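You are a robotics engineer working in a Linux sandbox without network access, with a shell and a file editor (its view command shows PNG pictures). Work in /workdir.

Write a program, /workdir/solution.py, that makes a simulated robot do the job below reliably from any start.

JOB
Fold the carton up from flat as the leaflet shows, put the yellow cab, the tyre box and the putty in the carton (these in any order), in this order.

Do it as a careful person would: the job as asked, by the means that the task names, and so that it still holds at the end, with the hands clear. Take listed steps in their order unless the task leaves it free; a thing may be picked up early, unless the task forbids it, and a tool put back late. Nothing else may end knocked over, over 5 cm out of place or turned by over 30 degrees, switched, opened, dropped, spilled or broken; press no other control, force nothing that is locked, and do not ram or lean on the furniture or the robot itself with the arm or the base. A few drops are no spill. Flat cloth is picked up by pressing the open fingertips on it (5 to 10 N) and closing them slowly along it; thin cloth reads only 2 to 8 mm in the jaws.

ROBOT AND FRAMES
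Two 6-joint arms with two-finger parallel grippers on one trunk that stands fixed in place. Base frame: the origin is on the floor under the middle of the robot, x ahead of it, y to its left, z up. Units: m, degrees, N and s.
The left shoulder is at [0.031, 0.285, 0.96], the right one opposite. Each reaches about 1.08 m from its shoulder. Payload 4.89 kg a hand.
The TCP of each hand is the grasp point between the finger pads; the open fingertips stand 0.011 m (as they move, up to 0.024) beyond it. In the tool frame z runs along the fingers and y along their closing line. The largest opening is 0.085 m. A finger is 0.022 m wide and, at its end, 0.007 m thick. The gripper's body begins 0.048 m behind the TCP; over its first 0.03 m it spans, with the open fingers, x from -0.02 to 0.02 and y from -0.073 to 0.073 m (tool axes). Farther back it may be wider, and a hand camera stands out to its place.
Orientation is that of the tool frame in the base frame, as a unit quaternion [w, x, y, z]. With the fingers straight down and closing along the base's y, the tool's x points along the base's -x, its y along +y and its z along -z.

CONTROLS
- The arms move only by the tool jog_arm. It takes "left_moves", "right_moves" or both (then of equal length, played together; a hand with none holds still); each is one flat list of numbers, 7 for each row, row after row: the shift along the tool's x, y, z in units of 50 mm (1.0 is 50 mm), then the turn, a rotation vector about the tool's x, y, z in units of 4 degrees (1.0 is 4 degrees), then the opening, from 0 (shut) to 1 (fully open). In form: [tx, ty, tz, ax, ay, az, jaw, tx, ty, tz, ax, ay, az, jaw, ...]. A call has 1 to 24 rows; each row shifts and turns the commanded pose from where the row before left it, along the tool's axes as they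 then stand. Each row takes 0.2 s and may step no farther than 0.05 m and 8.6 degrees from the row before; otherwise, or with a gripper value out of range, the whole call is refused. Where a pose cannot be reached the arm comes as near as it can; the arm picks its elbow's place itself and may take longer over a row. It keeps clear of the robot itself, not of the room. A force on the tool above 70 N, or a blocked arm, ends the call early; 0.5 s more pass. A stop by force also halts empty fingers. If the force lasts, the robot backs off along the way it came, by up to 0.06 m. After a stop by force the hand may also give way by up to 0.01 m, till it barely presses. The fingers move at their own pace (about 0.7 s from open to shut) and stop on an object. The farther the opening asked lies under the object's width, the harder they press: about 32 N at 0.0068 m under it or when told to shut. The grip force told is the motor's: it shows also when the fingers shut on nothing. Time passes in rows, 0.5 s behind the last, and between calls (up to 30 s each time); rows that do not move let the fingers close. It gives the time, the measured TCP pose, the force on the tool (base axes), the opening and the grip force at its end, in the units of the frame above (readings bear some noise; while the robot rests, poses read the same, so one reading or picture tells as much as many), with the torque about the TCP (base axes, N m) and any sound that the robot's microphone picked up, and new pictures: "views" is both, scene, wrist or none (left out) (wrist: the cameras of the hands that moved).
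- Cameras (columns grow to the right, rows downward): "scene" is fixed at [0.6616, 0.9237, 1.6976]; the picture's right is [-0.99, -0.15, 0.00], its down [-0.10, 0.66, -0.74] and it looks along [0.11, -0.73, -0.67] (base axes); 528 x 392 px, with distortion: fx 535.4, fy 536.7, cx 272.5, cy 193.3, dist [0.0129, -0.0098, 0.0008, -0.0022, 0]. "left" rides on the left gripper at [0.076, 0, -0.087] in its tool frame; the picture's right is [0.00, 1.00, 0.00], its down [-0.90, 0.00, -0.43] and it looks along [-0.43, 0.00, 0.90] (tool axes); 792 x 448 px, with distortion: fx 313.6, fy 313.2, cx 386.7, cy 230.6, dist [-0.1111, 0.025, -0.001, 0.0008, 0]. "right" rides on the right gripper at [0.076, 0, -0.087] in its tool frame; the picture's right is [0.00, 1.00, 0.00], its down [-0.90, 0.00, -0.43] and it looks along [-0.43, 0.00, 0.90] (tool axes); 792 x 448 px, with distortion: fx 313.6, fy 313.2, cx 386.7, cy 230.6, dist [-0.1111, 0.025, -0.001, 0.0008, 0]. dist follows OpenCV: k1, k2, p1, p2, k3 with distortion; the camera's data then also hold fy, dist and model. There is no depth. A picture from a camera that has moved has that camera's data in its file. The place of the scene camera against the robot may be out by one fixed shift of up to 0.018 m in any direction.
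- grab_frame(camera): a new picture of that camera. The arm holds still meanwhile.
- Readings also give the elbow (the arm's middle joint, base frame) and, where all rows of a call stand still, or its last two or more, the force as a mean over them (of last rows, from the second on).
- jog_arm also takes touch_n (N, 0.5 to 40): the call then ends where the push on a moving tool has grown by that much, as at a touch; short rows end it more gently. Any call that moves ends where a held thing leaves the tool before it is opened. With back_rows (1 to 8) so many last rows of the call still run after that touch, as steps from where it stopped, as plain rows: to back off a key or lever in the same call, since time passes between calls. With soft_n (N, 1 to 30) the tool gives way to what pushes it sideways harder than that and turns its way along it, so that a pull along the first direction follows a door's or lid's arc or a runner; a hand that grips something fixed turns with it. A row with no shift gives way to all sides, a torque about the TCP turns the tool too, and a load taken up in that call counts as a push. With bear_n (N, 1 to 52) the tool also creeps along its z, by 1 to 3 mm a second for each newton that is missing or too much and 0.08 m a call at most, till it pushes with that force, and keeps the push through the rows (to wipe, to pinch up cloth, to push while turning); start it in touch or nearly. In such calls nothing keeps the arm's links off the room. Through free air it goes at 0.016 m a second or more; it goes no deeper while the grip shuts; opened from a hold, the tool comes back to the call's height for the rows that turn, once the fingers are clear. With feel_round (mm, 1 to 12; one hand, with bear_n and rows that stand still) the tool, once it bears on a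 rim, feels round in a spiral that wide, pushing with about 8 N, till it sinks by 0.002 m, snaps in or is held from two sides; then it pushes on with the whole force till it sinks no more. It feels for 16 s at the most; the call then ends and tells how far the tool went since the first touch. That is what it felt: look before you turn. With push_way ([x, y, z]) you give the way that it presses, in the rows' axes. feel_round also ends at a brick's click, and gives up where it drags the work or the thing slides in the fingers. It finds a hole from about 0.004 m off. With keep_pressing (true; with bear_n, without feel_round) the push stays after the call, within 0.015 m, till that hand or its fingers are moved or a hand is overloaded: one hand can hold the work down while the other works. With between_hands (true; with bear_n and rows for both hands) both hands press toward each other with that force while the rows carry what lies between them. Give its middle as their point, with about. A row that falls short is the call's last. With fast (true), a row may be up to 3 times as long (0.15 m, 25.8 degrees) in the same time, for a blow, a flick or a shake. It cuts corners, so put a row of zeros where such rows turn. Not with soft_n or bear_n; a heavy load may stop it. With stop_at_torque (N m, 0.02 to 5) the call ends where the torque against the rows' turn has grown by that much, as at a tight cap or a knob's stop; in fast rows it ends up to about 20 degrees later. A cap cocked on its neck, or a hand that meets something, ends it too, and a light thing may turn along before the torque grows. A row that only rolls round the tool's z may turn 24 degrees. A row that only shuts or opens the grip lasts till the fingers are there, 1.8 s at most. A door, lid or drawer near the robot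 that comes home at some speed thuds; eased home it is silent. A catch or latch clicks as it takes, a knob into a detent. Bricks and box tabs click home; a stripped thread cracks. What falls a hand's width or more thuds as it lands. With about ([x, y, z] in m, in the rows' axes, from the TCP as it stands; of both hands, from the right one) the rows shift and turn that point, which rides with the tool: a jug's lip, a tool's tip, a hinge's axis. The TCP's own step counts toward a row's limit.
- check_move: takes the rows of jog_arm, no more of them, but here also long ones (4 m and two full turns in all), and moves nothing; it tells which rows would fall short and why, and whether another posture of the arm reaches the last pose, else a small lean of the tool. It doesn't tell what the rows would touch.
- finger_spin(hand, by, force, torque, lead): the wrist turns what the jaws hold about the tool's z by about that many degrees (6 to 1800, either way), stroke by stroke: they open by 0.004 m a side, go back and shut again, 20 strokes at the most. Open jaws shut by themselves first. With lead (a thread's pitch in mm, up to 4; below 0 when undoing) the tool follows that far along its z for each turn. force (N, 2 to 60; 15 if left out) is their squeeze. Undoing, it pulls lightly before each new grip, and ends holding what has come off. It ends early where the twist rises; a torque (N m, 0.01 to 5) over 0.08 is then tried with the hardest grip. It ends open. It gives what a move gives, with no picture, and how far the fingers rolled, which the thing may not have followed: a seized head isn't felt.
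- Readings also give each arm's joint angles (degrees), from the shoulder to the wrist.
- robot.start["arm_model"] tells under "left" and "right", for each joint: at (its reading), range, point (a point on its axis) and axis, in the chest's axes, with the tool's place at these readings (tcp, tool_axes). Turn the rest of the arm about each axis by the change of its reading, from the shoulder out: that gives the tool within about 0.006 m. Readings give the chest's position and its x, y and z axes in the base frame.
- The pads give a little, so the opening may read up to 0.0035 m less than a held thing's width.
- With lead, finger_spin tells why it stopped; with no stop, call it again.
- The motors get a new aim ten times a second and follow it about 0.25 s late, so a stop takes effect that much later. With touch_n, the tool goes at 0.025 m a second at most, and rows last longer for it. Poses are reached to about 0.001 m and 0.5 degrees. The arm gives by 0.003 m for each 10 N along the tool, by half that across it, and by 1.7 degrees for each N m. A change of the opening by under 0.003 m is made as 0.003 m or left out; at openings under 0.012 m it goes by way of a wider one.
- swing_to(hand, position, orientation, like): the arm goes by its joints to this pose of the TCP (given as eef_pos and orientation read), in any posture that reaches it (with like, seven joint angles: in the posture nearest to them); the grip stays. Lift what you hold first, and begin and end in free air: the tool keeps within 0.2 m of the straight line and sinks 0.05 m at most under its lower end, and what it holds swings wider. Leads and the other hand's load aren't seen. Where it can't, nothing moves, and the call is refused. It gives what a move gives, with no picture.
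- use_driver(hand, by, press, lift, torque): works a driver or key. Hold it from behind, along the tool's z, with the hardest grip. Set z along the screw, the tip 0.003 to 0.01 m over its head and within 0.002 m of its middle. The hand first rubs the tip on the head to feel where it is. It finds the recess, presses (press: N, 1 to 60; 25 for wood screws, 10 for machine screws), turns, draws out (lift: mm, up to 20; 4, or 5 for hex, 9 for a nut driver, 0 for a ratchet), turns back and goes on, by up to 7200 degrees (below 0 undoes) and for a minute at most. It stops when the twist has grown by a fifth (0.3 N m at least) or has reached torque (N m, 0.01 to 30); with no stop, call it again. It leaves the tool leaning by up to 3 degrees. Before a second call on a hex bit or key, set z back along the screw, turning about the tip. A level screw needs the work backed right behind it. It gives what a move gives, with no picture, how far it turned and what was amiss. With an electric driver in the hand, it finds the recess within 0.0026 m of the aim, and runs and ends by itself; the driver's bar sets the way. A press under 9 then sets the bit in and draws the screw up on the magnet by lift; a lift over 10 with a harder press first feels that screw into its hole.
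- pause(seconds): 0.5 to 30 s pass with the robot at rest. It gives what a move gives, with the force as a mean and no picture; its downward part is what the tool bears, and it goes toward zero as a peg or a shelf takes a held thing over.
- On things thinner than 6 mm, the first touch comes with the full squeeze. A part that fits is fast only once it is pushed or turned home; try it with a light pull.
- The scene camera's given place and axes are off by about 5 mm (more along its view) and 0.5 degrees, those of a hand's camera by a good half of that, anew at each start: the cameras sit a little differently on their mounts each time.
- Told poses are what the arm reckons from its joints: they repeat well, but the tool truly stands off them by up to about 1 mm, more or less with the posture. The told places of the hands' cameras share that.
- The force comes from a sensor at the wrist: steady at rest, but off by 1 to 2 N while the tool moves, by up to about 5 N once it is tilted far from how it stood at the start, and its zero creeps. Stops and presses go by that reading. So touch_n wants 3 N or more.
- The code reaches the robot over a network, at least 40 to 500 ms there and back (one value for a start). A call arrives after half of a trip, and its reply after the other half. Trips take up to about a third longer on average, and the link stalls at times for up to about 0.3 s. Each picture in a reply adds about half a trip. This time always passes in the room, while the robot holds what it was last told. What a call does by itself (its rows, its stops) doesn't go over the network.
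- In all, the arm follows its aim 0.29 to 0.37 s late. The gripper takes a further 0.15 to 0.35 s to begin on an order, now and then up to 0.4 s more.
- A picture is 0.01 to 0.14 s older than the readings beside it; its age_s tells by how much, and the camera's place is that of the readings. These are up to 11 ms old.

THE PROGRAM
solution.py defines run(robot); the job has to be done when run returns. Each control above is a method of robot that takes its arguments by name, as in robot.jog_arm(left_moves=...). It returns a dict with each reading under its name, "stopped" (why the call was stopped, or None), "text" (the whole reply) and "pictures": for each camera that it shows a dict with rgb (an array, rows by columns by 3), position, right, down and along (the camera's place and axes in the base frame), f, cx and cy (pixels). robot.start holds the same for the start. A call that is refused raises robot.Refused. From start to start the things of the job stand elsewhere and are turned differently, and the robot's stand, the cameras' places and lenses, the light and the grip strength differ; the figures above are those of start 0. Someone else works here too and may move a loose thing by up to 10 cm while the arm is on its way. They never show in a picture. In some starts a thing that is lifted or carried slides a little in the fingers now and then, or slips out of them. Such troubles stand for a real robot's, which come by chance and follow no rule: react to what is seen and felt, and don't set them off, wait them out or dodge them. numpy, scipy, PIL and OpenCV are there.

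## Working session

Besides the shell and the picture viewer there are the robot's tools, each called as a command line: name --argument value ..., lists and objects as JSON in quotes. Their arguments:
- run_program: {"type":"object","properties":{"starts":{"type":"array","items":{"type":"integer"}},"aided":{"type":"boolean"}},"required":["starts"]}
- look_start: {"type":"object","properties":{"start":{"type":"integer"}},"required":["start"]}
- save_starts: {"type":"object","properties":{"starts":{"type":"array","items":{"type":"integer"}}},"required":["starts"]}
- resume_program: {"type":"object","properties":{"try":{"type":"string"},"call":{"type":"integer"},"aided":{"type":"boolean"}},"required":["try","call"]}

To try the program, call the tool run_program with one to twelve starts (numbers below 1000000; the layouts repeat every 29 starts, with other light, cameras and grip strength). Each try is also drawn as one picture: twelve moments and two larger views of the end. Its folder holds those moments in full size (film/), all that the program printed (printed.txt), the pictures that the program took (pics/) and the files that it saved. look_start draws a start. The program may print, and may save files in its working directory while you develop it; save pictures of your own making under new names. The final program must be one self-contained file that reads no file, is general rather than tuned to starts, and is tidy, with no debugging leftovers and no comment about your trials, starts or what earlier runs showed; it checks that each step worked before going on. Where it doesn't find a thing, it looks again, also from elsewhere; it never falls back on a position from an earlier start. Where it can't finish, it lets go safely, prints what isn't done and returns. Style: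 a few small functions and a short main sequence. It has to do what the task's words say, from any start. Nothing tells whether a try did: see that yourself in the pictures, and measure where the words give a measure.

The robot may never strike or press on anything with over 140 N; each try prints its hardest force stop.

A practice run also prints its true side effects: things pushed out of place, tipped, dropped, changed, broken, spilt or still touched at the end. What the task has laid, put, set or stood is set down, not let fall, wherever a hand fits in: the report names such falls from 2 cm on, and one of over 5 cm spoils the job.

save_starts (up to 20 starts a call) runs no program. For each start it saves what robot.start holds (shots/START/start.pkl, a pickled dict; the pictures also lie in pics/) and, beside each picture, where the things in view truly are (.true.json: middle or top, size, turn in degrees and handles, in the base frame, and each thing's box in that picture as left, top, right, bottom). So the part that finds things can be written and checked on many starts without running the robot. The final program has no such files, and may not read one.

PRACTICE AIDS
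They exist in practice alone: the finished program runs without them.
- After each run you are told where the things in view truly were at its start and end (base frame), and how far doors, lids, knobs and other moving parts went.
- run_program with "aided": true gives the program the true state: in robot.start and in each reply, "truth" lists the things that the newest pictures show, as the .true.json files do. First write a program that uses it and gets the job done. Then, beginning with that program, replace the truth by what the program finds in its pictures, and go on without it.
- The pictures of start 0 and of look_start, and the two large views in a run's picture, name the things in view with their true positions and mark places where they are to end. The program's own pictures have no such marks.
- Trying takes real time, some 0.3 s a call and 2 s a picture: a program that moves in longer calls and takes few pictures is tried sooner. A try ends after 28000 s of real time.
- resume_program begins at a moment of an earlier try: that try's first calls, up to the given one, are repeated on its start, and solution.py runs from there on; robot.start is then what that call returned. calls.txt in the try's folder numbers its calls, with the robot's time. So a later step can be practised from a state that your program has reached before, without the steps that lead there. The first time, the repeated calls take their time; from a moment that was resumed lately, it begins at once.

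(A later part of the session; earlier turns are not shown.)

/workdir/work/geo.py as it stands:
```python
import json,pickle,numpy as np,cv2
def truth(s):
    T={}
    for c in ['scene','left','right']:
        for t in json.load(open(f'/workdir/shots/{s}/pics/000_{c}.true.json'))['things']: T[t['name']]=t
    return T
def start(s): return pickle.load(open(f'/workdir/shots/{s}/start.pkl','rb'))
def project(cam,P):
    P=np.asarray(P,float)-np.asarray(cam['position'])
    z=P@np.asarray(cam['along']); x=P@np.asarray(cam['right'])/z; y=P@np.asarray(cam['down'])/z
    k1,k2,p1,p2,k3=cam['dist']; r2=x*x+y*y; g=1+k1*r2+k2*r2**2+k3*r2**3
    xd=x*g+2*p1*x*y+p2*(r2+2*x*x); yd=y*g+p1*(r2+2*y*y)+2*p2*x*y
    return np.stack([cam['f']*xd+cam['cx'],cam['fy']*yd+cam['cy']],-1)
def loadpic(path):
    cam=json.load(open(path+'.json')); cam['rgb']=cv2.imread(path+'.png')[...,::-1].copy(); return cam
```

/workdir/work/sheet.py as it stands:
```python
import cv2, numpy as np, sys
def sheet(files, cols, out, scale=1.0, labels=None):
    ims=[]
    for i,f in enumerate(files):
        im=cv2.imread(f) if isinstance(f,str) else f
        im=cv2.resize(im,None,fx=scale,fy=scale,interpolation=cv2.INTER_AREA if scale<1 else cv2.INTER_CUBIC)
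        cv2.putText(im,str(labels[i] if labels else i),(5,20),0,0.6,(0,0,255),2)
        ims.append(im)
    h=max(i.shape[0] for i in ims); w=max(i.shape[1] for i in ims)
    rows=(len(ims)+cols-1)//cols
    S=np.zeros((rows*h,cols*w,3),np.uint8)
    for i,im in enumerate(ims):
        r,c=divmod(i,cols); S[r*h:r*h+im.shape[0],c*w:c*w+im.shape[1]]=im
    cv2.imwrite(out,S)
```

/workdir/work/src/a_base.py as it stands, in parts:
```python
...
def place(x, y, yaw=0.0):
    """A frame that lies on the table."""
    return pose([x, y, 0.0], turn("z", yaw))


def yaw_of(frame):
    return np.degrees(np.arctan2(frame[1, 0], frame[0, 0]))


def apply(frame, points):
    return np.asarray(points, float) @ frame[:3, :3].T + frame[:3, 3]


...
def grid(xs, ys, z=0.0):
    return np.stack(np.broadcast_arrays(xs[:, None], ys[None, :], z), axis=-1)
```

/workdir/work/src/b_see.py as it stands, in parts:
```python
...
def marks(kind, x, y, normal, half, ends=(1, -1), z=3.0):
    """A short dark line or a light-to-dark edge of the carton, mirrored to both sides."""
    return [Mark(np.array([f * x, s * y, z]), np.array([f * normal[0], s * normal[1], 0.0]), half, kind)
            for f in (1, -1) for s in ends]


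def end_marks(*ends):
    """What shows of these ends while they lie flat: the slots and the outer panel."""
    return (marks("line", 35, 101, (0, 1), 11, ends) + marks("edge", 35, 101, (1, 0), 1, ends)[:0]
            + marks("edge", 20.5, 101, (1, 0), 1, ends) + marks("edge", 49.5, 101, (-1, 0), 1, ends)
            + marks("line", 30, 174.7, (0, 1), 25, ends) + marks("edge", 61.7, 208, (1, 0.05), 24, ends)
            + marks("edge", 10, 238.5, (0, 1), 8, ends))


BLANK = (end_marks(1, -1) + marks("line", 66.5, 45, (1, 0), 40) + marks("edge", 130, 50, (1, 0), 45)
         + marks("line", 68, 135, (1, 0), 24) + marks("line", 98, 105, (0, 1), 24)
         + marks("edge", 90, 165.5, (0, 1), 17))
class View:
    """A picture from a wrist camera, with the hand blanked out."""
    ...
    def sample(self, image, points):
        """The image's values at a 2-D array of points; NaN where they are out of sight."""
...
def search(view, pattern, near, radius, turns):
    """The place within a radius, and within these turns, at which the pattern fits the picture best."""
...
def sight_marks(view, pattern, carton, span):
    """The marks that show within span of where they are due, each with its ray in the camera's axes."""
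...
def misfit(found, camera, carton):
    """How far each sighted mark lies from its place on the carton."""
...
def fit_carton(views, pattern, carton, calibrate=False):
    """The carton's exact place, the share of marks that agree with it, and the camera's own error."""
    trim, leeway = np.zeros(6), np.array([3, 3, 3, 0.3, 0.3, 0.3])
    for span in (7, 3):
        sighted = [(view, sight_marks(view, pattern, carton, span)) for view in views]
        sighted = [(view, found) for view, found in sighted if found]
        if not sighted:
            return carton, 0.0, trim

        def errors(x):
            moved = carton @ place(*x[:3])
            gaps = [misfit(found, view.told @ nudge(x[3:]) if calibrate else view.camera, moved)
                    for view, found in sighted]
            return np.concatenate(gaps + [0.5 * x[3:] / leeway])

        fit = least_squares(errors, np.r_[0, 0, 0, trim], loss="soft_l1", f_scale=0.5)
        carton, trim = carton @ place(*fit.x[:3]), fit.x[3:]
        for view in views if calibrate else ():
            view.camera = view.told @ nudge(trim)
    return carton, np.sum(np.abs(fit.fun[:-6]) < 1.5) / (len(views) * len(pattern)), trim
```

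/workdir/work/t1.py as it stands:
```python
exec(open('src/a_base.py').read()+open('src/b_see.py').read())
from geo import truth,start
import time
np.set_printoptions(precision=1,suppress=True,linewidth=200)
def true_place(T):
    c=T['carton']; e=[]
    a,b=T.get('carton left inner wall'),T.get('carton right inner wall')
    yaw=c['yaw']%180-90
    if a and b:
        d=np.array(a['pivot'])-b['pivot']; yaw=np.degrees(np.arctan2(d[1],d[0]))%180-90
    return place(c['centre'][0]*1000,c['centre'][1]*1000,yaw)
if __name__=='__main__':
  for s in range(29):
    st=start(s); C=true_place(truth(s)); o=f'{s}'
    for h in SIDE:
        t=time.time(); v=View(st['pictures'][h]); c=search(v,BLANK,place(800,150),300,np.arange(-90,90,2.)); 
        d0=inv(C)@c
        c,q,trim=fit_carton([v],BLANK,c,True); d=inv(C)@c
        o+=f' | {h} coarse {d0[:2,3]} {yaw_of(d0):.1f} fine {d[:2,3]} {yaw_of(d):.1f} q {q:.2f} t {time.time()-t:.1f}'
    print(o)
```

run_program --starts '[0,8,10,12,18,21,24,28]' --aided true

```text
start 0: the program ran to its end; ended at 28 s after 17 calls; force stops 0; side effects: none; picture: runs/031_start0/film.png
truly, at the start (base frame, m): carton middle [0.78, 0.097, 0.741], turned -124.0 degrees; yellow cab middle [0.949, -0.206, 0.767], turned 110.0 degrees; carton inside top [0.784, 0.094, 0.743], turned -124.0 degrees; tyre box middle [0.826, -0.247, 0.758], turned -129.0 degrees; putty middle [0.744, -0.211, 0.759], turned -3.0 degrees; carton front wall middle [0.699, 0.151, 0.741], turned to 0.0 degrees (shut 90.0, open 0.0); carton right front ear middle [0.625, 0.038, 0.741], turned to 0.0 degrees (shut 90.0, open 0.0); carton left front ear middle [0.774, 0.262, 0.741], turned to 0.0 degrees (shut 90.0, open 0.0); carton right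 outer wall middle [0.703, -0.02, 0.741], turned to 0.0 degrees (shut 90.0, open 0.0); carton right wall top middle [0.684, -0.049, 0.741], turned to 0.0 degrees (shut 90.0, open 0.0); carton left outer wall middle [0.858, 0.213, 0.741], turned to 0.0 degrees (shut 90.0, open 0.0); carton right inner wall middle [0.665, -0.078, 0.741], turned to 0.0 degrees (shut 90.0, open 0.0); carton back wall middle [0.862, 0.042, 0.741], turned to 0.0 degrees (shut 90.0, open 0.0); carton left wall top middle [0.877, 0.242, 0.741], turned to 0.0 degrees (shut 90.0, open 0.0); carton right back ear middle [0.787, -0.069, 0.741], turned to 0.0 degrees (shut 90.0, open 0.0); carton left inner wall middle [0.896, 0.271, 0.741], turned to 0.0 degrees (shut 90.0, open 0.0)
truly, at the end (base frame, m): carton middle [0.78, 0.097, 0.741], turned -124.0 degrees; yellow cab middle [0.949, -0.206, 0.767], turned 110.0 degrees; carton inside top [0.784, 0.094, 0.743], turned -124.0 degrees; tyre box middle [0.826, -0.247, 0.758], turned -129.0 degrees; putty middle [0.744, -0.211, 0.759], turned -3.0 degrees; carton right back ear middle [0.787, -0.069, 0.741], turned to 0.0 degrees (shut 90.0, open 0.0); carton right inner wall middle [0.665, -0.078, 0.741], turned to 0.0 degrees (shut 90.0, open 0.0); carton right wall top middle [0.684, -0.049, 0.741], turned to 0.0 degrees (shut 90.0, open 0.0); carton right outer wall middle [0.703, -0.02, 0.741], turned to 0.0 degrees (shut 90.0, open 0.0); carton right front ear middle [0.625, 0.038, 0.741], turned to 0.0 degrees (shut 90.0, open 0.0); carton back wall middle [0.862, 0.042, 0.741], turned to 0.0 degrees (shut 90.0, open 0.0); carton left front ear middle [0.774, 0.262, 0.741], turned to 0.0 degrees (shut 90.0, open 0.0); carton front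 wall middle [0.699, 0.151, 0.741], turned to 0.0 degrees (shut 90.0, open 0.0); carton left outer wall middle [0.858, 0.213, 0.741], turned to 0.0 degrees (shut 90.0, open 0.0); carton left wall top middle [0.877, 0.242, 0.741], turned to 0.0 degrees (shut 90.0, open 0.0); carton left inner wall middle [0.896, 0.271, 0.741], turned to 0.0 degrees (shut 90.0, open 0.0)
truly, parts that move: carton front wall turns from 90 (shut) to 0 (open) degrees: 0 at the start, 0 to 0 on the way, 0 at the end; carton right front ear turns from 90 (shut) to 0 (open) degrees: 0 at the start, 0 to 0 on the way, 0 at the end; carton left front ear turns from 90 (shut) to 0 (open) degrees: 0 at the start, 0 to 0 on the way, 0 at the end; carton right outer wall turns from 90 (shut) to 0 (open) degrees: 0 at the start, 0 to 0 on the way, 0 at the end; carton right wall top turns from 90 (shut) to 0 (open) degrees: 0 at the start, 0 to 0 on the way, 0 at the end; carton left outer wall turns from 90 (shut) to 0 (open) degrees: 0 at the start, 0 to 0 on the way, 0 at the end; carton right inner wall turns from 90 (shut) to 0 (open) degrees: 0 at the start, 0 to 0 on the way, 0 at the end; carton back wall turns from 90 (shut) to 0 (open) degrees: 0 at the start, 0 to 0 on the way, 0 at the end

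start 8: the program ran to its end; ended at 31 s after 17 calls; force stops 0; side effects: none; picture: runs/031_start8/film.png
truly, at the start (base frame, m): carton middle [0.798, 0.28, 0.741], turned 73.0 degrees; yellow cab middle [0.824, -0.274, 0.767], turned -52.0 degrees; carton inside top [0.794, 0.281, 0.743], turned 73.0 degrees; tyre box middle [0.714, -0.079, 0.758], turned -79.0 degrees; putty middle [0.871, -0.112, 0.759], turned -132.0 degrees; carton back wall middle [0.704, 0.31, 0.741], turned to 0.0 degrees (shut 90.0, open 0.0); carton left back ear middle [0.665, 0.181, 0.741], turned to 0.0 degrees (shut 90.0, open 0.0); carton right back ear middle [0.746, 0.438, 0.741], turned to 0.0 degrees (shut 90.0, open 0.0); carton left outer wall middle [0.756, 0.147, 0.741], turned to 0.0 degrees (shut 90.0, open 0.0); carton right outer wall middle [0.84, 0.414, 0.741], turned to 0.0 degrees (shut 90.0, open 0.0); carton left wall top middle [0.745, 0.113, 0.741], turned to 0.0 degrees (shut 90.0, open 0.0); carton right wall top middle [0.85, 0.447, 0.741], turned to 0.0 degrees (shut 90.0, open 0.0); carton front wall middle [0.891, 0.251, 0.741], turned to 0.0 degrees (shut 90.0, open 0.0); carton left inner wall middle [0.735, 0.081, 0.741], turned to 0.0 degrees (shut 90.0, open 0.0); carton right inner wall middle [0.86, 0.48, 0.741], turned to 0.0 degrees (shut 90.0, open 0.0); carton left front ear middle [0.849, 0.123, 0.741], turned to 0.0 degrees (shut 90.0, open 0.0)
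truly, at the end (base frame, m): carton middle [0.798, 0.28, 0.741], turned 73.0 degrees; yellow cab middle [0.824, -0.274, 0.767], turned -52.0 degrees; carton inside top [0.794, 0.281, 0.743], turned 73.0 degrees; tyre box middle [0.714, -0.079, 0.758], turned -79.0 degrees; putty middle [0.871, -0.112, 0.759], turned -132.0 degrees; carton left front ear middle [0.849, 0.123, 0.741], turned to 0.0 degrees (shut 90.0, open 0.0); carton left inner wall middle [0.735, 0.081, 0.741], turned to 0.0 degrees (shut 90.0, open 0.0); carton back wall middle [0.704, 0.31, 0.741], turned to 0.0 degrees (shut 90.0, open 0.0); carton right back ear middle [0.746, 0.438, 0.741], turned to 0.0 degrees (shut 90.0, open 0.0); carton left wall top middle [0.745, 0.113, 0.741], turned to 0.0 degrees (shut 90.0, open 0.0); carton left outer wall middle [0.756, 0.147, 0.741], turned to 0.0 degrees (shut 90.0, open 0.0); carton left back ear middle [0.665, 0.181, 0.741], turned to 0.0 degrees (shut 90.0, open 0.0); carton right outer wall middle [0.84, 0.414, 0.741], turned to 0.0 degrees (shut 90.0, open 0.0); carton right wall top middle [0.85, 0.447, 0.741], turned to 0.0 degrees (shut 90.0, open 0.0); carton right inner wall middle [0.86, 0.48, 0.741], turned to 0.0 degrees (shut 90.0, open 0.0); carton front wall middle [0.891, 0.251, 0.741], turned to 0.0 degrees (shut 90.0, open 0.0)
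truly, parts that move: carton back wall turns from 90 (shut) to 0 (open) degrees: 0 at the start, 0 to 0 on the way, 0 at the end; carton left back ear turns from 90 (shut) to 0 (open) degrees: 0 at the start, 0 to 0 on the way, 0 at the end; carton right back ear turns from 90 (shut) to 0 (open) degrees: 0 at the start, 0 to 0 on the way, 0 at the end; carton left outer wall turns from 90 (shut) to 0 (open) degrees: 0 at the start, 0 to 0 on the way, 0 at the end; carton right outer wall turns from 90 (shut) to 0 (open) degrees: 0 at the start, 0 to 0 on the way, 0 at the end; carton left wall top turns from 90 (shut) to 0 (open) degrees: 0 at the start, 0 to 0 on the way, 0 at the end; carton right wall top turns from 90 (shut) to 0 (open) degrees: 0 at the start, 0 to 0 on the way, 0 at the end; carton front wall turns from 90 (shut) to 0 (open) degrees: 0 at the start, 0 to 0 on the way, 0 at the end

start 10: the program ran to its end; ended at 27 s after 18 calls; force stops 0; side effects: none; picture: runs/031_start10/film.png
truly, at the start (base frame, m): carton middle [0.814, 0.167, 0.741], turned 94.0 degrees; yellow cab middle [1.016, 0.0, 0.767], turned 86.0 degrees; carton inside top [0.81, 0.167, 0.743], turned 94.0 degrees; tyre box middle [0.879, -0.135, 0.758], turned -117.0 degrees; putty middle [0.992, -0.267, 0.759], turned -104.0 degrees; carton right back ear middle [0.708, 0.295, 0.741], turned to 0.0 degrees (shut 90.0, open 0.0); carton back wall middle [0.716, 0.161, 0.741], turned to -0.0 degrees (shut 90.0, open 0.0); carton right outer wall middle [0.805, 0.307, 0.741], turned to 0.0 degrees (shut 90.0, open 0.0); carton right wall top middle [0.802, 0.342, 0.741], turned to 0.0 degrees (shut 90.0, open 0.0); carton right inner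 wall middle [0.8, 0.376, 0.741], turned to 0.0 degrees (shut 90.0, open 0.0); carton left back ear middle [0.726, 0.026, 0.741], turned to 0.0 degrees (shut 90.0, open 0.0); carton right front ear middle [0.902, 0.308, 0.741], turned to 0.0 degrees (shut 90.0, open 0.0); carton front wall middle [0.912, 0.173, 0.741], turned to 0.0 degrees (shut 90.0, open 0.0); carton left outer wall middle [0.823, 0.027, 0.741], turned to 0.0 degrees (shut 90.0, open 0.0); carton left wall top middle [0.825, -0.007, 0.741], turned to 0.0 degrees (shut 90.0, open 0.0); carton left front ear middle [0.919, 0.039, 0.741], turned to 0.0 degrees (shut 90.0, open 0.0)
truly, at the end (base frame, m): carton middle [0.814, 0.167, 0.741], turned 94.0 degrees; yellow cab middle [1.016, 0.0, 0.767], turned 86.0 degrees; carton inside top [0.81, 0.167, 0.743], turned 94.0 degrees; tyre box middle [0.879, -0.135, 0.758], turned -117.0 degrees; putty middle [0.992, -0.267, 0.759], turned -104.0 degrees; carton right back ear middle [0.708, 0.295, 0.741], turned to 0.0 degrees (shut 90.0, open 0.0); carton left inner wall middle [0.828, -0.042, 0.741], turned to 0.0 degrees (shut 90.0, open 0.0); carton right inner wall middle [0.8, 0.376, 0.741], turned to 0.0 degrees (shut 90.0, open 0.0); carton right wall top middle [0.802, 0.342, 0.741], turned to 0.0 degrees (shut 90.0, open 0.0); carton left wall top middle [0.825, -0.007, 0.741], turned to 0.0 degrees (shut 90.0, open 0.0); carton right outer wall middle [0.805, 0.307, 0.741], turned to 0.0 degrees (shut 90.0, open 0.0); carton left front ear middle [0.919, 0.039, 0.741], turned to 0.0 degrees (shut 90.0, open 0.0); carton left outer wall middle [0.823, 0.027, 0.741], turned to 0.0 degrees (shut 90.0, open 0.0); carton back wall middle [0.716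, 0.161, 0.741], turned to -0.0 degrees (shut 90.0, open 0.0); carton right front ear middle [0.902, 0.308, 0.741], turned to 0.0 degrees (shut 90.0, open 0.0); carton left back ear middle [0.726, 0.026, 0.741], turned to 0.0 degrees (shut 90.0, open 0.0)
truly, parts that move: carton right back ear turns from 90 (shut) to 0 (open) degrees: 0 at the start, 0 to 0 on the way, 0 at the end; carton back wall turns from 90 (shut) to 0 (open) degrees: -0 at the start, -0 to -0 on the way, -0 at the end; carton right outer wall turns from 90 (shut) to 0 (open) degrees: 0 at the start, 0 to 0 on the way, 0 at the end; carton right wall top turns from 90 (shut) to 0 (open) degrees: 0 at the start, 0 to 0 on the way, 0 at the end; carton right inner wall turns from 90 (shut) to 0 (open) degrees: 0 at the start, 0 to 0 on the way, 0 at the end; carton left back ear turns from 90 (shut) to 0 (open) degrees: 0 at the start, 0 to 0 on the way, 0 at the end; carton right front ear turns from 90 (shut) to 0 (open) degrees: 0 at the start, 0 to 0 on the way, 0 at the end; carton front wall turns from 90 (shut) to 0 (open) degrees: 0 at the start, 0 to 0 on the way, 0 at the end

start 12: the program ran to its end; ended at 26 s after 17 calls; force stops 0; side effects: none; picture: runs/031_start12/film.png
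truly, at the start (base frame, m): carton middle [0.772, 0.31, 0.741], turned 42.0 degrees; yellow cab middle [0.786, -0.036, 0.767], turned 54.0 degrees; carton inside top [0.769, 0.313, 0.743], turned 42.0 degrees; tyre box middle [0.92, -0.025, 0.758], turned 53.0 degrees; putty middle [0.794, -0.225, 0.759], turned 25.0 degrees; carton left back ear middle [0.607, 0.291, 0.741], turned to 0.0 degrees (shut 90.0, open 0.0); carton left outer wall middle [0.668, 0.216, 0.741], turned to 0.0 degrees (shut 90.0, open 0.0); carton left wall top middle [0.642, 0.193, 0.741], turned to 0.0 degrees (shut 90.0, open 0.0); carton left inner wall middle [0.617, 0.17, 0.741], turned to 0.0 degrees (shut 90.0, open 0.0); carton back wall middle [0.706, 0.383, 0.741], turned to 0.0 degrees (shut 90.0, open 0.0); carton left front ear middle [0.737, 0.148, 0.741], turned to 0.0 degrees (shut 90.0, open 0.0); carton front wall middle [0.838, 0.237, 0.741], turned to 0.0 degrees (shut 90.0, open 0.0); carton right back ear middle [0.807, 0.472, 0.741], turned to 0.0 degrees (shut 90.0, open 0.0); carton right outer wall middle [0.876, 0.404, 0.741], turned to 0.0 degrees (shut 90.0, open 0.0); carton right wall top middle [0.902, 0.427, 0.741], turned to 0.0 degrees (shut 90.0, open 0.0)
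truly, at the end (base frame, m): carton middle [0.772, 0.31, 0.741], turned 42.0 degrees; yellow cab middle [0.786, -0.036, 0.767], turned 54.0 degrees; carton inside top [0.769, 0.313, 0.743], turned 42.0 degrees; tyre box middle [0.92, -0.025, 0.758], turned 53.0 degrees; putty middle [0.794, -0.225, 0.759], turned 25.0 degrees; carton back wall middle [0.706, 0.383, 0.741], turned to 0.0 degrees (shut 90.0, open 0.0); carton left back ear middle [0.607, 0.291, 0.741], turned to 0.0 degrees (shut 90.0, open 0.0); carton left outer wall middle [0.668, 0.216, 0.741], turned to 0.0 degrees (shut 90.0, open 0.0); carton left wall top middle [0.642, 0.193, 0.741], turned to 0.0 degrees (shut 90.0, open 0.0); carton right back ear middle [0.807, 0.472, 0.741], turned to 0.0 degrees (shut 90.0, open 0.0); carton left inner wall middle [0.617, 0.17, 0.741], turned to 0.0 degrees (shut 90.0, open 0.0); carton right outer wall middle [0.876, 0.404, 0.741], turned to 0.0 degrees (shut 90.0, open 0.0); carton left front ear middle [0.737, 0.148, 0.741], turned to 0.0 degrees (shut 90.0, open 0.0); carton front wall middle [0.838, 0.237, 0.741], turned to 0.0 degrees (shut 90.0, open 0.0); carton right wall top middle [0.902, 0.427, 0.741], turned to 0.0 degrees (shut 90.0, open 0.0); carton right inner wall middle [0.927, 0.45, 0.741], turned to 0.0 degrees (shut 90.0, open 0.0)
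truly, parts that move: carton left back ear turns from 90 (shut) to 0 (open) degrees: 0 at the start, 0 to 0 on the way, 0 at the end; carton left outer wall turns from 90 (shut) to 0 (open) degrees: 0 at the start, 0 to 0 on the way, 0 at the end; carton left wall top turns from 90 (shut) to 0 (open) degrees: 0 at the start, 0 to 0 on the way, 0 at the end; carton left inner wall turns from 90 (shut) to 0 (open) degrees: 0 at the start, 0 to 0 on the way, 0 at the end; carton back wall turns from 90 (shut) to 0 (open) degrees: 0 at the start, 0 to 0 on the way, 0 at the end; carton left front ear turns from 90 (shut) to 0 (open) degrees: 0 at the start, 0 to 0 on the way, 0 at the end; carton front wall turns from 90 (shut) to 0 (open) degrees: 0 at the start, 0 to 0 on the way, 0 at the end; carton right back ear turns from 90 (shut) to 0 (open) degrees: 0 at the start, 0 to 0 on the way, 0 at the end

start 18: the program ran to its end; ended at 31 s after 17 calls; force stops 0; side effects: none; picture: runs/031_start18/film.png
truly, at the start (base frame, m): carton middle [0.802, 0.216, 0.741], turned -48.0 degrees; yellow cab middle [0.81, -0.122, 0.767], turned 111.0 degrees; carton inside top [0.805, 0.218, 0.743], turned -48.0 degrees; tyre box middle [0.707, -0.142, 0.758], turned 133.0 degrees; putty middle [0.952, -0.198, 0.759], turned -84.0 degrees; carton left inner wall middle [0.663, 0.371, 0.741], turned to 0.0 degrees (shut 90.0, open 0.0); carton left wall top middle [0.686, 0.346, 0.741], turned to 0.0 degrees (shut 90.0, open 0.0); carton left front ear middle [0.64, 0.251, 0.741], turned to 0.0 degrees (shut 90.0, open 0.0); carton left outer wall middle [0.709, 0.32, 0.741], turned to 0.0 degrees (shut 90.0, open 0.0); carton left back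 ear middle [0.784, 0.381, 0.741], turned to 0.0 degrees (shut 90.0, open 0.0); carton front wall middle [0.729, 0.15, 0.741], turned to 0.0 degrees (shut 90.0, open 0.0); carton back wall middle [0.875, 0.281, 0.741], turned to 0.0 degrees (shut 90.0, open 0.0); carton right front ear middle [0.82, 0.051, 0.741], turned to 0.0 degrees (shut 90.0, open 0.0); carton right outer wall middle [0.896, 0.111, 0.741], turned to 0.0 degrees (shut 90.0, open 0.0); carton right back ear middle [0.964, 0.18, 0.741], turned to 0.0 degrees (shut 90.0, open 0.0); carton right wall top middle [0.919, 0.085, 0.741], turned to 0.0 degrees (shut 90.0, open 0.0)
truly, at the end (base frame, m): carton middle [0.802, 0.216, 0.741], turned -48.0 degrees; yellow cab middle [0.81, -0.122, 0.767], turned 111.0 degrees; carton inside top [0.805, 0.218, 0.743], turned -48.0 degrees; tyre box middle [0.707, -0.142, 0.758], turned 133.0 degrees; putty middle [0.952, -0.198, 0.759], turned -84.0 degrees; carton left inner wall middle [0.663, 0.371, 0.741], turned to 0.0 degrees (shut 90.0, open 0.0); carton left wall top middle [0.686, 0.346, 0.741], turned to 0.0 degrees (shut 90.0, open 0.0); carton left outer wall middle [0.709, 0.32, 0.741], turned to 0.0 degrees (shut 90.0, open 0.0); carton left front ear middle [0.64, 0.251, 0.741], turned to 0.0 degrees (shut 90.0, open 0.0); carton right inner wall middle [0.942, 0.06, 0.741], turned to 0.0 degrees (shut 90.0, open 0.0); carton left back ear middle [0.784, 0.381, 0.741], turned to 0.0 degrees (shut 90.0, open 0.0); carton right front ear middle [0.82, 0.051, 0.741], turned to 0.0 degrees (shut 90.0, open 0.0); carton right wall top middle [0.919, 0.085, 0.741], turned to 0.0 degrees (shut 90.0, open 0.0); carton right outer wall middle [0.896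, 0.111, 0.741], turned to 0.0 degrees (shut 90.0, open 0.0); leaflet middle [1.134, 0.092, 0.873], turned -86.0 degrees; carton front wall middle [0.729, 0.15, 0.741], turned to 0.0 degrees (shut 90.0, open 0.0)
truly, parts that move: carton left inner wall turns from 90 (shut) to 0 (open) degrees: 0 at the start, 0 to 0 on the way, 0 at the end; carton left wall top turns from 90 (shut) to 0 (open) degrees: 0 at the start, 0 to 0 on the way, 0 at the end; carton left front ear turns from 90 (shut) to 0 (open) degrees: 0 at the start, 0 to 0 on the way, 0 at the end; carton left outer wall turns from 90 (shut) to 0 (open) degrees: 0 at the start, 0 to 0 on the way, 0 at the end; carton left back ear turns from 90 (shut) to 0 (open) degrees: 0 at the start, 0 to 0 on the way, 0 at the end; carton front wall turns from 90 (shut) to 0 (open) degrees: 0 at the start, 0 to 0 on the way, 0 at the end; carton back wall turns from 90 (shut) to 0 (open) degrees: 0 at the start, 0 to 0 on the way, 0 at the end; carton right front ear turns from 90 (shut) to 0 (open) degrees: 0 at the start, 0 to 0 on the way, 0 at the end

start 21: the program ran to its end; ended at 30 s after 17 calls; force stops 0; side effects: none; picture: runs/031_start21/film.png
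truly, at the start (base frame, m): carton middle [0.829, 0.248, 0.741], turned 72.0 degrees; yellow cab middle [0.858, -0.248, 0.767], turned 104.0 degrees; carton inside top [0.825, 0.249, 0.743], turned 72.0 degrees; tyre box middle [0.816, -0.144, 0.758], turned 119.0 degrees; putty middle [1.031, -0.099, 0.759], turned 6.0 degrees; carton back wall middle [0.735, 0.278, 0.741], turned to 0.0 degrees (shut 90.0, open 0.0); carton left back ear middle [0.695, 0.149, 0.741], turned to 0.0 degrees (shut 90.0, open 0.0); carton right back ear middle [0.778, 0.406, 0.741], turned to 0.0 degrees (shut 90.0, open 0.0); carton left inner wall middle [0.764, 0.049, 0.741], turned to 0.0 degrees (shut 90.0, open 0.0)
truly, at the end (base frame, m): carton middle [0.829, 0.248, 0.741], turned 72.0 degrees; yellow cab middle [0.858, -0.248, 0.767], turned 104.0 degrees; carton inside top [0.825, 0.249, 0.743], turned 72.0 degrees; tyre box middle [0.816, -0.144, 0.758], turned 119.0 degrees; putty middle [1.031, -0.099, 0.759], turned 6.0 degrees; carton left front ear middle [0.879, 0.089, 0.741], turned to 0.0 degrees (shut 90.0, open 0.0); carton left inner wall middle [0.764, 0.049, 0.741], turned to 0.0 degrees (shut 90.0, open 0.0); carton right back ear middle [0.778, 0.406, 0.741], turned to 0.0 degrees (shut 90.0, open 0.0); carton back wall middle [0.735, 0.278, 0.741], turned to 0.0 degrees (shut 90.0, open 0.0); carton left wall top middle [0.775, 0.081, 0.741], turned to 0.0 degrees (shut 90.0, open 0.0); carton left outer wall middle [0.785, 0.114, 0.741], turned to 0.0 degrees (shut 90.0, open 0.0); carton front wall middle [0.922, 0.217, 0.741], turned to 0.0 degrees (shut 90.0, open 0.0); carton left back ear middle [0.695, 0.149, 0.741], turned to 0.0 degrees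 (shut 90.0, open 0.0); carton right outer wall middle [0.872, 0.381, 0.741], turned to 0.0 degrees (shut 90.0, open 0.0); leaflet middle [1.187, 0.203, 0.873], turned -94.0 degrees; carton right wall top middle [0.883, 0.414, 0.741], turned to 0.0 degrees (shut 90.0, open 0.0)
truly, parts that move: carton back wall turns from 90 (shut) to 0 (open) degrees: 0 at the start, 0 to 0 on the way, 0 at the end; carton left back ear turns from 90 (shut) to 0 (open) degrees: 0 at the start, 0 to 0 on the way, 0 at the end; carton right back ear turns from 90 (shut) to 0 (open) degrees: 0 at the start, 0 to 0 on the way, 0 at the end; carton left inner wall turns from 90 (shut) to 0 (open) degrees: 0 at the start, 0 to 0 on the way, 0 at the end; carton left wall top turns from 90 (shut) to 0 (open) degrees: 0 at the start, 0 to 0 on the way, 0 at the end; carton left outer wall turns from 90 (shut) to 0 (open) degrees: 0 at the start, 0 to 0 on the way, 0 at the end; carton front wall turns from 90 (shut) to 0 (open) degrees: 0 at the start, 0 to 0 on the way, 0 at the end; carton right outer wall turns from 90 (shut) to 0 (open) degrees: 0 at the start, 0 to 0 on the way, 0 at the end

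start 24: the program ran to its end; ended at 25 s after 17 calls; force stops 0; side effects: none; picture: runs/031_start24/film.png
truly, at the start (base frame, m): carton middle [0.855, 0.319, 0.741], turned -74.0 degrees; yellow cab middle [0.758, -0.21, 0.767], turned 153.0 degrees; carton inside top [0.859, 0.32, 0.743], turned -74.0 degrees; tyre box middle [0.956, -0.187, 0.758], turned -163.0 degrees; putty middle [0.79, 0.091, 0.759], turned -167.0 degrees; carton left front ear middle [0.724, 0.421, 0.741], turned to 0.0 degrees (shut 90.0, open 0.0); carton front wall middle [0.761, 0.291, 0.741], turned to 0.0 degrees (shut 90.0, open 0.0); carton left outer wall middle [0.816, 0.453, 0.741], turned to 0.0 degrees (shut 90.0, open 0.0); carton left wall top middle [0.806, 0.487, 0.741], turned to 0.0 degrees (shut 90.0, open 0.0); carton left inner wall middle [0.796, 0.52, 0.741], turned to 0.0 degrees (shut 90.0, open 0.0); carton right front ear middle [0.8, 0.162, 0.741], turned to 0.0 degrees (shut 90.0, open 0.0)
truly, at the end (base frame, m): carton middle [0.855, 0.319, 0.741], turned -74.0 degrees; yellow cab middle [0.758, -0.21, 0.767], turned 153.0 degrees; carton inside top [0.859, 0.32, 0.743], turned -74.0 degrees; tyre box middle [0.956, -0.187, 0.758], turned -163.0 degrees; putty middle [0.79, 0.091, 0.759], turned -167.0 degrees; carton right front ear middle [0.8, 0.162, 0.741], turned to 0.0 degrees (shut 90.0, open 0.0); carton right inner wall middle [0.914, 0.118, 0.741], turned to 0.0 degrees (shut 90.0, open 0.0); carton right wall top middle [0.905, 0.151, 0.741], turned to 0.0 degrees (shut 90.0, open 0.0); carton right outer wall middle [0.895, 0.185, 0.741], turned to 0.0 degrees (shut 90.0, open 0.0); carton front wall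 middle [0.761, 0.291, 0.741], turned to 0.0 degrees (shut 90.0, open 0.0); carton left front ear middle [0.724, 0.421, 0.741], turned to 0.0 degrees (shut 90.0, open 0.0); carton right back ear middle [0.986, 0.217, 0.741], turned to 0.0 degrees (shut 90.0, open 0.0); carton left outer wall middle [0.816, 0.453, 0.741], turned to 0.0 degrees (shut 90.0, open 0.0); carton left wall top middle [0.806, 0.487, 0.741], turned to 0.0 degrees (shut 90.0, open 0.0); carton left inner wall middle [0.796, 0.52, 0.741], turned to 0.0 degrees (shut 90.0, open 0.0); carton back wall middle [0.949, 0.347, 0.741], turned to 0.0 degrees (shut 90.0, open 0.0)
truly, parts that move: carton left front ear turns from 90 (shut) to 0 (open) degrees: 0 at the start, 0 to 0 on the way, 0 at the end; carton front wall turns from 90 (shut) to 0 (open) degrees: 0 at the start, 0 to 0 on the way, 0 at the end; carton left outer wall turns from 90 (shut) to 0 (open) degrees: 0 at the start, 0 to 0 on the way, 0 at the end; carton left wall top turns from 90 (shut) to 0 (open) degrees: 0 at the start, 0 to 0 on the way, 0 at the end; carton left inner wall turns from 90 (shut) to 0 (open) degrees: 0 at the start, 0 to 0 on the way, 0 at the end; carton right front ear turns from 90 (shut) to 0 (open) degrees: 0 at the start, 0 to 0 on the way, 0 at the end; carton back wall turns from 90 (shut) to 0 (open) degrees: 0 at the start, 0 to 0 on the way, 0 at the end; carton right outer wall turns from 90 (shut) to 0 (open) degrees: 0 at the start, 0 to 0 on the way, 0 at the end

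start 28: the program ran to its end; ended at 29 s after 17 calls; force stops 0; side effects: none; picture: runs/031_start28/film.png
truly, at the start (base frame, m): carton middle [0.864, 0.237, 0.741], turned 78.0 degrees; yellow cab middle [0.601, 0.102, 0.767], turned 83.0 degrees; carton inside top [0.86, 0.238, 0.743], turned 78.0 degrees; tyre box middle [0.688, -0.162, 0.758], turned -132.0 degrees; putty middle [0.657, 0.014, 0.759], turned 161.0 degrees; carton right back ear middle [0.797, 0.389, 0.741], turned to 0.0 degrees (shut 90.0, open 0.0); carton back wall middle [0.768, 0.257, 0.741], turned to 0.0 degrees (shut 90.0, open 0.0); carton right outer wall middle [0.893, 0.374, 0.741], turned to 0.0 degrees (shut 90.0, open 0.0); carton right wall top middle [0.9, 0.408, 0.741], turned to 0.0 degrees (shut 90.0, open 0.0); carton right inner wall middle [0.907, 0.442, 0.741], turned to 0.0 degrees (shut 90.0, open 0.0); carton left back ear middle [0.742, 0.125, 0.741], turned to 0.0 degrees (shut 90.0, open 0.0)
truly, at the end (base frame, m): carton middle [0.864, 0.237, 0.741], turned 78.0 degrees; yellow cab middle [0.601, 0.102, 0.767], turned 83.0 degrees; carton inside top [0.86, 0.238, 0.743], turned 78.0 degrees; tyre box middle [0.688, -0.162, 0.758], turned -132.0 degrees; putty middle [0.657, 0.014, 0.759], turned 161.0 degrees; carton left back ear middle [0.742, 0.125, 0.741], turned to 0.0 degrees (shut 90.0, open 0.0); carton left inner wall middle [0.822, 0.032, 0.741], turned to 0.0 degrees (shut 90.0, open 0.0); carton left wall top middle [0.829, 0.066, 0.741], turned to 0.0 degrees (shut 90.0, open 0.0); carton left outer wall middle [0.836, 0.1, 0.741], turned to 0.0 degrees (shut 90.0, open 0.0); carton back wall middle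 [0.768, 0.257, 0.741], turned to 0.0 degrees (shut 90.0, open 0.0); carton left front ear middle [0.931, 0.085, 0.741], turned to 0.0 degrees (shut 90.0, open 0.0); carton right back ear middle [0.797, 0.389, 0.741], turned to 0.0 degrees (shut 90.0, open 0.0); carton right outer wall middle [0.893, 0.374, 0.741], turned to 0.0 degrees (shut 90.0, open 0.0); carton right wall top middle [0.9, 0.408, 0.741], turned to 0.0 degrees (shut 90.0, open 0.0); carton front wall middle [0.96, 0.217, 0.741], turned to 0.0 degrees (shut 90.0, open 0.0); carton right inner wall middle [0.907, 0.442, 0.741], turned to 0.0 degrees (shut 90.0, open 0.0)
truly, parts that move: carton right back ear turns from 90 (shut) to 0 (open) degrees: 0 at the start, 0 to 0 on the way, 0 at the end; carton back wall turns from 90 (shut) to 0 (open) degrees: 0 at the start, 0 to 0 on the way, 0 at the end; carton right outer wall turns from 90 (shut) to 0 (open) degrees: 0 at the start, 0 to 0 on the way, 0 at the end; carton right wall top turns from 90 (shut) to 0 (open) degrees: 0 at the start, 0 to 0 on the way, 0 at the end; carton right inner wall turns from 90 (shut) to 0 (open) degrees: 0 at the start, 0 to 0 on the way, 0 at the end; carton left back ear turns from 90 (shut) to 0 (open) degrees: 0 at the start, 0 to 0 on the way, 0 at the end; carton left inner wall turns from 90 (shut) to 0 (open) degrees: 0 at the start, 0 to 0 on the way, 0 at the end; carton left wall top turns from 90 (shut) to 0 (open) degrees: 0 at the start, 0 to 0 on the way, 0 at the end
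```

```bash
cd /workdir/runs; for d in $(ls | tail -8); do echo $d; cat $d/log.txt; done
```

```text
031_start0
calib (779.9,97.5,-33.5) (780.0,97.0,-34.0) 0.7424242424242424 [ 2.4  0.1 -3.9  0.1  0.1  0. ] 14.0
end 27.7
031_start10
calib (812.9,166.8,4.0) (814.0,167.0,4.0) 0.7878787878787878 [ 1.6  2.8 -3.3  0.2 -0.  -0. ] 12.9
end 27.3
031_start12
calib (772.0,310.2,-47.6) (772.0,310.0,-48.0) 0.7045454545454546 [ 1.4  0.3 -2.8  0.3  0.2  0. ] 13.3
end 26.0
031_start18
calib (802.6,214.7,41.9) (802.0,216.0,42.0) 0.696969696969697 [ 2.9  4.2 -5.7  0.2 -0.2 -0.1] 12.7
end 31.0
031_start21
calib (827.3,247.6,-18.1) (829.0,248.0,-18.0) 0.7575757575757576 [ 0.2 -1.6  1.8  0.1 -0.  -0. ] 13.7
end 29.2
031_start24
calib (853.8,314.1,16.3) (855.0,319.0,16.0) 0.5 [-1.9 -1.4 -1.  -0.8  0.4  0.2] 12.8
end 25.3
031_start28
calib (863.9,237.0,-12.0) (864.0,237.0,-12.0) 0.7803030303030303 [ 0.6  2.1 -1.1 -0.   0.   0. ] 13.8
end 28.9
031_start8
calib (797.3,280.6,-17.5) (798.0,280.0,-17.0) 0.7651515151515151 [-0.5  0.8  2.6 -0.1 -0.4 -0.1] 13.4
end 30.5
```

```bash
cd /workdir/work; cat > data.py <<'E'
import glob,pickle,cv2,numpy as np
def load(f):
    d=pickle.load(open(f,'rb')); d['pic']['rgb']=cv2.imdecode(d['png'],1); d['file']=f; return d
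def views(run,tag=None):
    D=[load(f) for f in sorted(glob.glob(f'/workdir/runs/{run}/v*.pkl'))]
    return [d for d in D if tag is None or d['tag'] in tag]
E
python - <<'E'
from data import *
from sheet import *
ims=[]
for s in (0,8,10,12,18,21,24,28):
    for d in views(f'031_start{s}',('yellow cab','tyre box','putty')):
        ims.append(d['pic']['rgb'][60:330,250:530,::-1].copy())
sheet(ims,6,'v.png',1.0)
E
```

```text
(no output)
```

View /workdir/work/v.png

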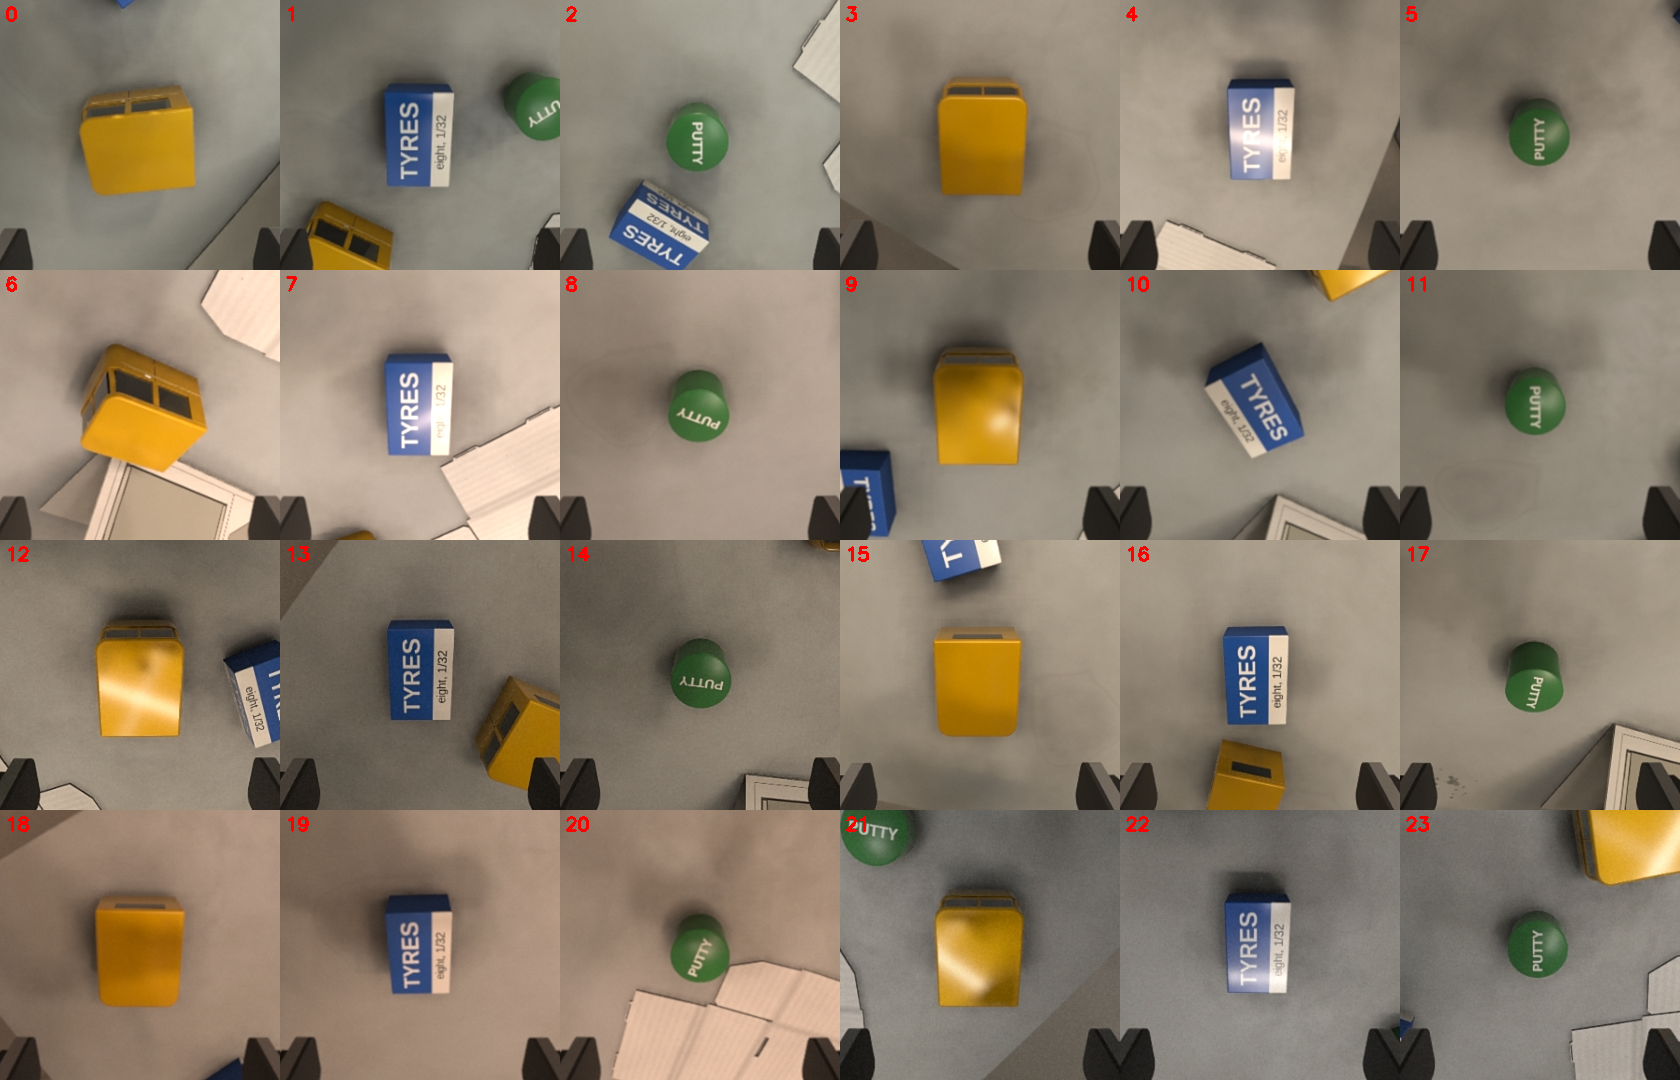

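```bash
cd /workdir/work; python - <<'E'
s=open('src/b_see.py').read()
s=s.replace(' + marks("edge", 35, 101, (1, 0), 1, ends)[:0]','')
s=s.replace("for span in (7, 3):","for span in (12, 6, 3) if calibrate else (6, 3):")
open('src/b_see.py','w').write(s)
E
cat > t2.py <<'E'
exec(open('src/a_base.py').read()+open('src/b_see.py').read())
from data import *
from t1 import true_place
np.set_printoptions(precision=1,suppress=True,linewidth=200)
res={}
for s in (0,8,10,12,18,21,24,28):
    D=views(f'031_start{s}',('calib',)); V=[View(d['pic']) for d in D]; C=true_place(D[0]['T'])
    c=search(V[1],BLANK,place(800,150),300,np.arange(-90,90,2.))
    c,q,trim=fit_carton(V,BLANK,c,True); d=inv(C)@c
    print(s,d[:2,3],round(yaw_of(d),2),round(q,2),np.round(trim,2),[np.round((inv(c)@fit_carton([v],BLANK,c)[0])[:2,3],1) for v in V])
    for v in V:
        f=sight_marks(v,BLANK,c,4); e=misfit(f,v.camera,c)
        for (m,_),x in zip(f,e): res.setdefault((m.kind,*np.abs(m.middle[:2])),[]).append(x*np.sign(m.normal@m.middle))
for k,v in res.items(): print(k,len(v),np.round(np.percentile(v,[10,50,90]),2))
v=V[1]; t=np.arange(-150,150,0.33); u=np.arange(-260,260,0.33)
im=v.sample(v.rgb,apply(c,grid(t,u,3.))); cv2.imwrite('v.png',np.nan_to_num(im)[...,::-1])
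E
python t2.py
```

```text
0 [-0.3  0.3] 0.07 0.74 [ 2.3  0.1 -3.9  0.1  0.1  0. ] [array([-0. , -0.2]), array([-0. ,  0.1]), array([ 0. , -0.1])]
8 [-0.8  0.3] 0.0 0.77 [-0.3  0.9  2.5 -0.1 -0.4 -0.1] [array([-0. ,  0.1]), array([ 0.1, -0. ]), array([-0.1,  0. ])]
10 [-1.1 -0.2] 0.14 0.78 [ 1.5  2.6 -3.4  0.1 -0.  -0. ] [array([ 0.1, -0.2]), array([-0.1,  0. ]), array([ 0.1, -0. ])]
12 [-0.3  0.1] 0.36 0.72 [ 1.   1.2 -3.   0.4  0.2  0.1] [array([-0. ,  0.1]), array([ 0.1, -0. ]), array([-0.1, -0. ])]
18 [-0.4 -1.4] -0.11 0.67 [ 2.3  5.  -5.7  0.3 -0.1 -0.1] [array([0., 0.]), array([ 0. , -0.1]), array([0., 0.])]
21 [-1.5 -0.9] -0.08 0.77 [ 0.2 -1.7  1.8  0.1 -0.  -0. ] [array([0.2, 0. ]), array([-0.1, -0.1]), array([0. , 0.1])]
24 [ 0.4 -2. ] -0.01 0.77 [ 1.4  3.3 -0.4 -0.3  0.4  0.1] [array([0. , 0.1]), array([-0.1,  0. ]), array([ 0.1, -0. ])]
28 [-0. -0.] -0.2 0.77 [ 0.6  2.2 -1.3 -0.   0.   0. ] [array([0.1, 0.2]), array([ 0. , -0.2]), array([-0.1,  0.2])]
('line', np.float64(35.0), np.float64(101.0)) 96 [0.2 0.6 1. ]
('edge', np.float64(20.5), np.float64(101.0)) 96 [0.5 0.8 1. ]
('edge', np.float64(49.5), np.float64(101.0)) 96 [-1.  -0.8 -0.5]
('line', np.float64(30.0), np.float64(174.7)) 64 [2.5 3.2 3.5]
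('edge', np.float64(61.7), np.float64(208.0)) 54 [0.  0.5 0.5]
('line', np.float64(66.5), np.float64(45.0)) 96 [-0.6 -0.2  0. ]
('edge', np.float64(130.0), np.float64(50.0)) 90 [-1.3 -1.  -0.8]
('line', np.float64(68.0), np.float64(135.0)) 81 [0.5 0.8 1. ]
('line', np.float64(98.0), np.float64(105.0)) 84 [-1.2 -0.8 -0. ]
('edge', np.float64(90.0), np.float64(165.5)) 64 [0.5 1.2 1.7]
('edge', np.float64(10.0), np.float64(238.5)) 51 [-0.5 -0.2  0.2][ WARN:0@8.528] global loadsave.cpp:1063 imwrite_ Unsupported depth image for selected encoder is fallbacked to CV_8U.
```

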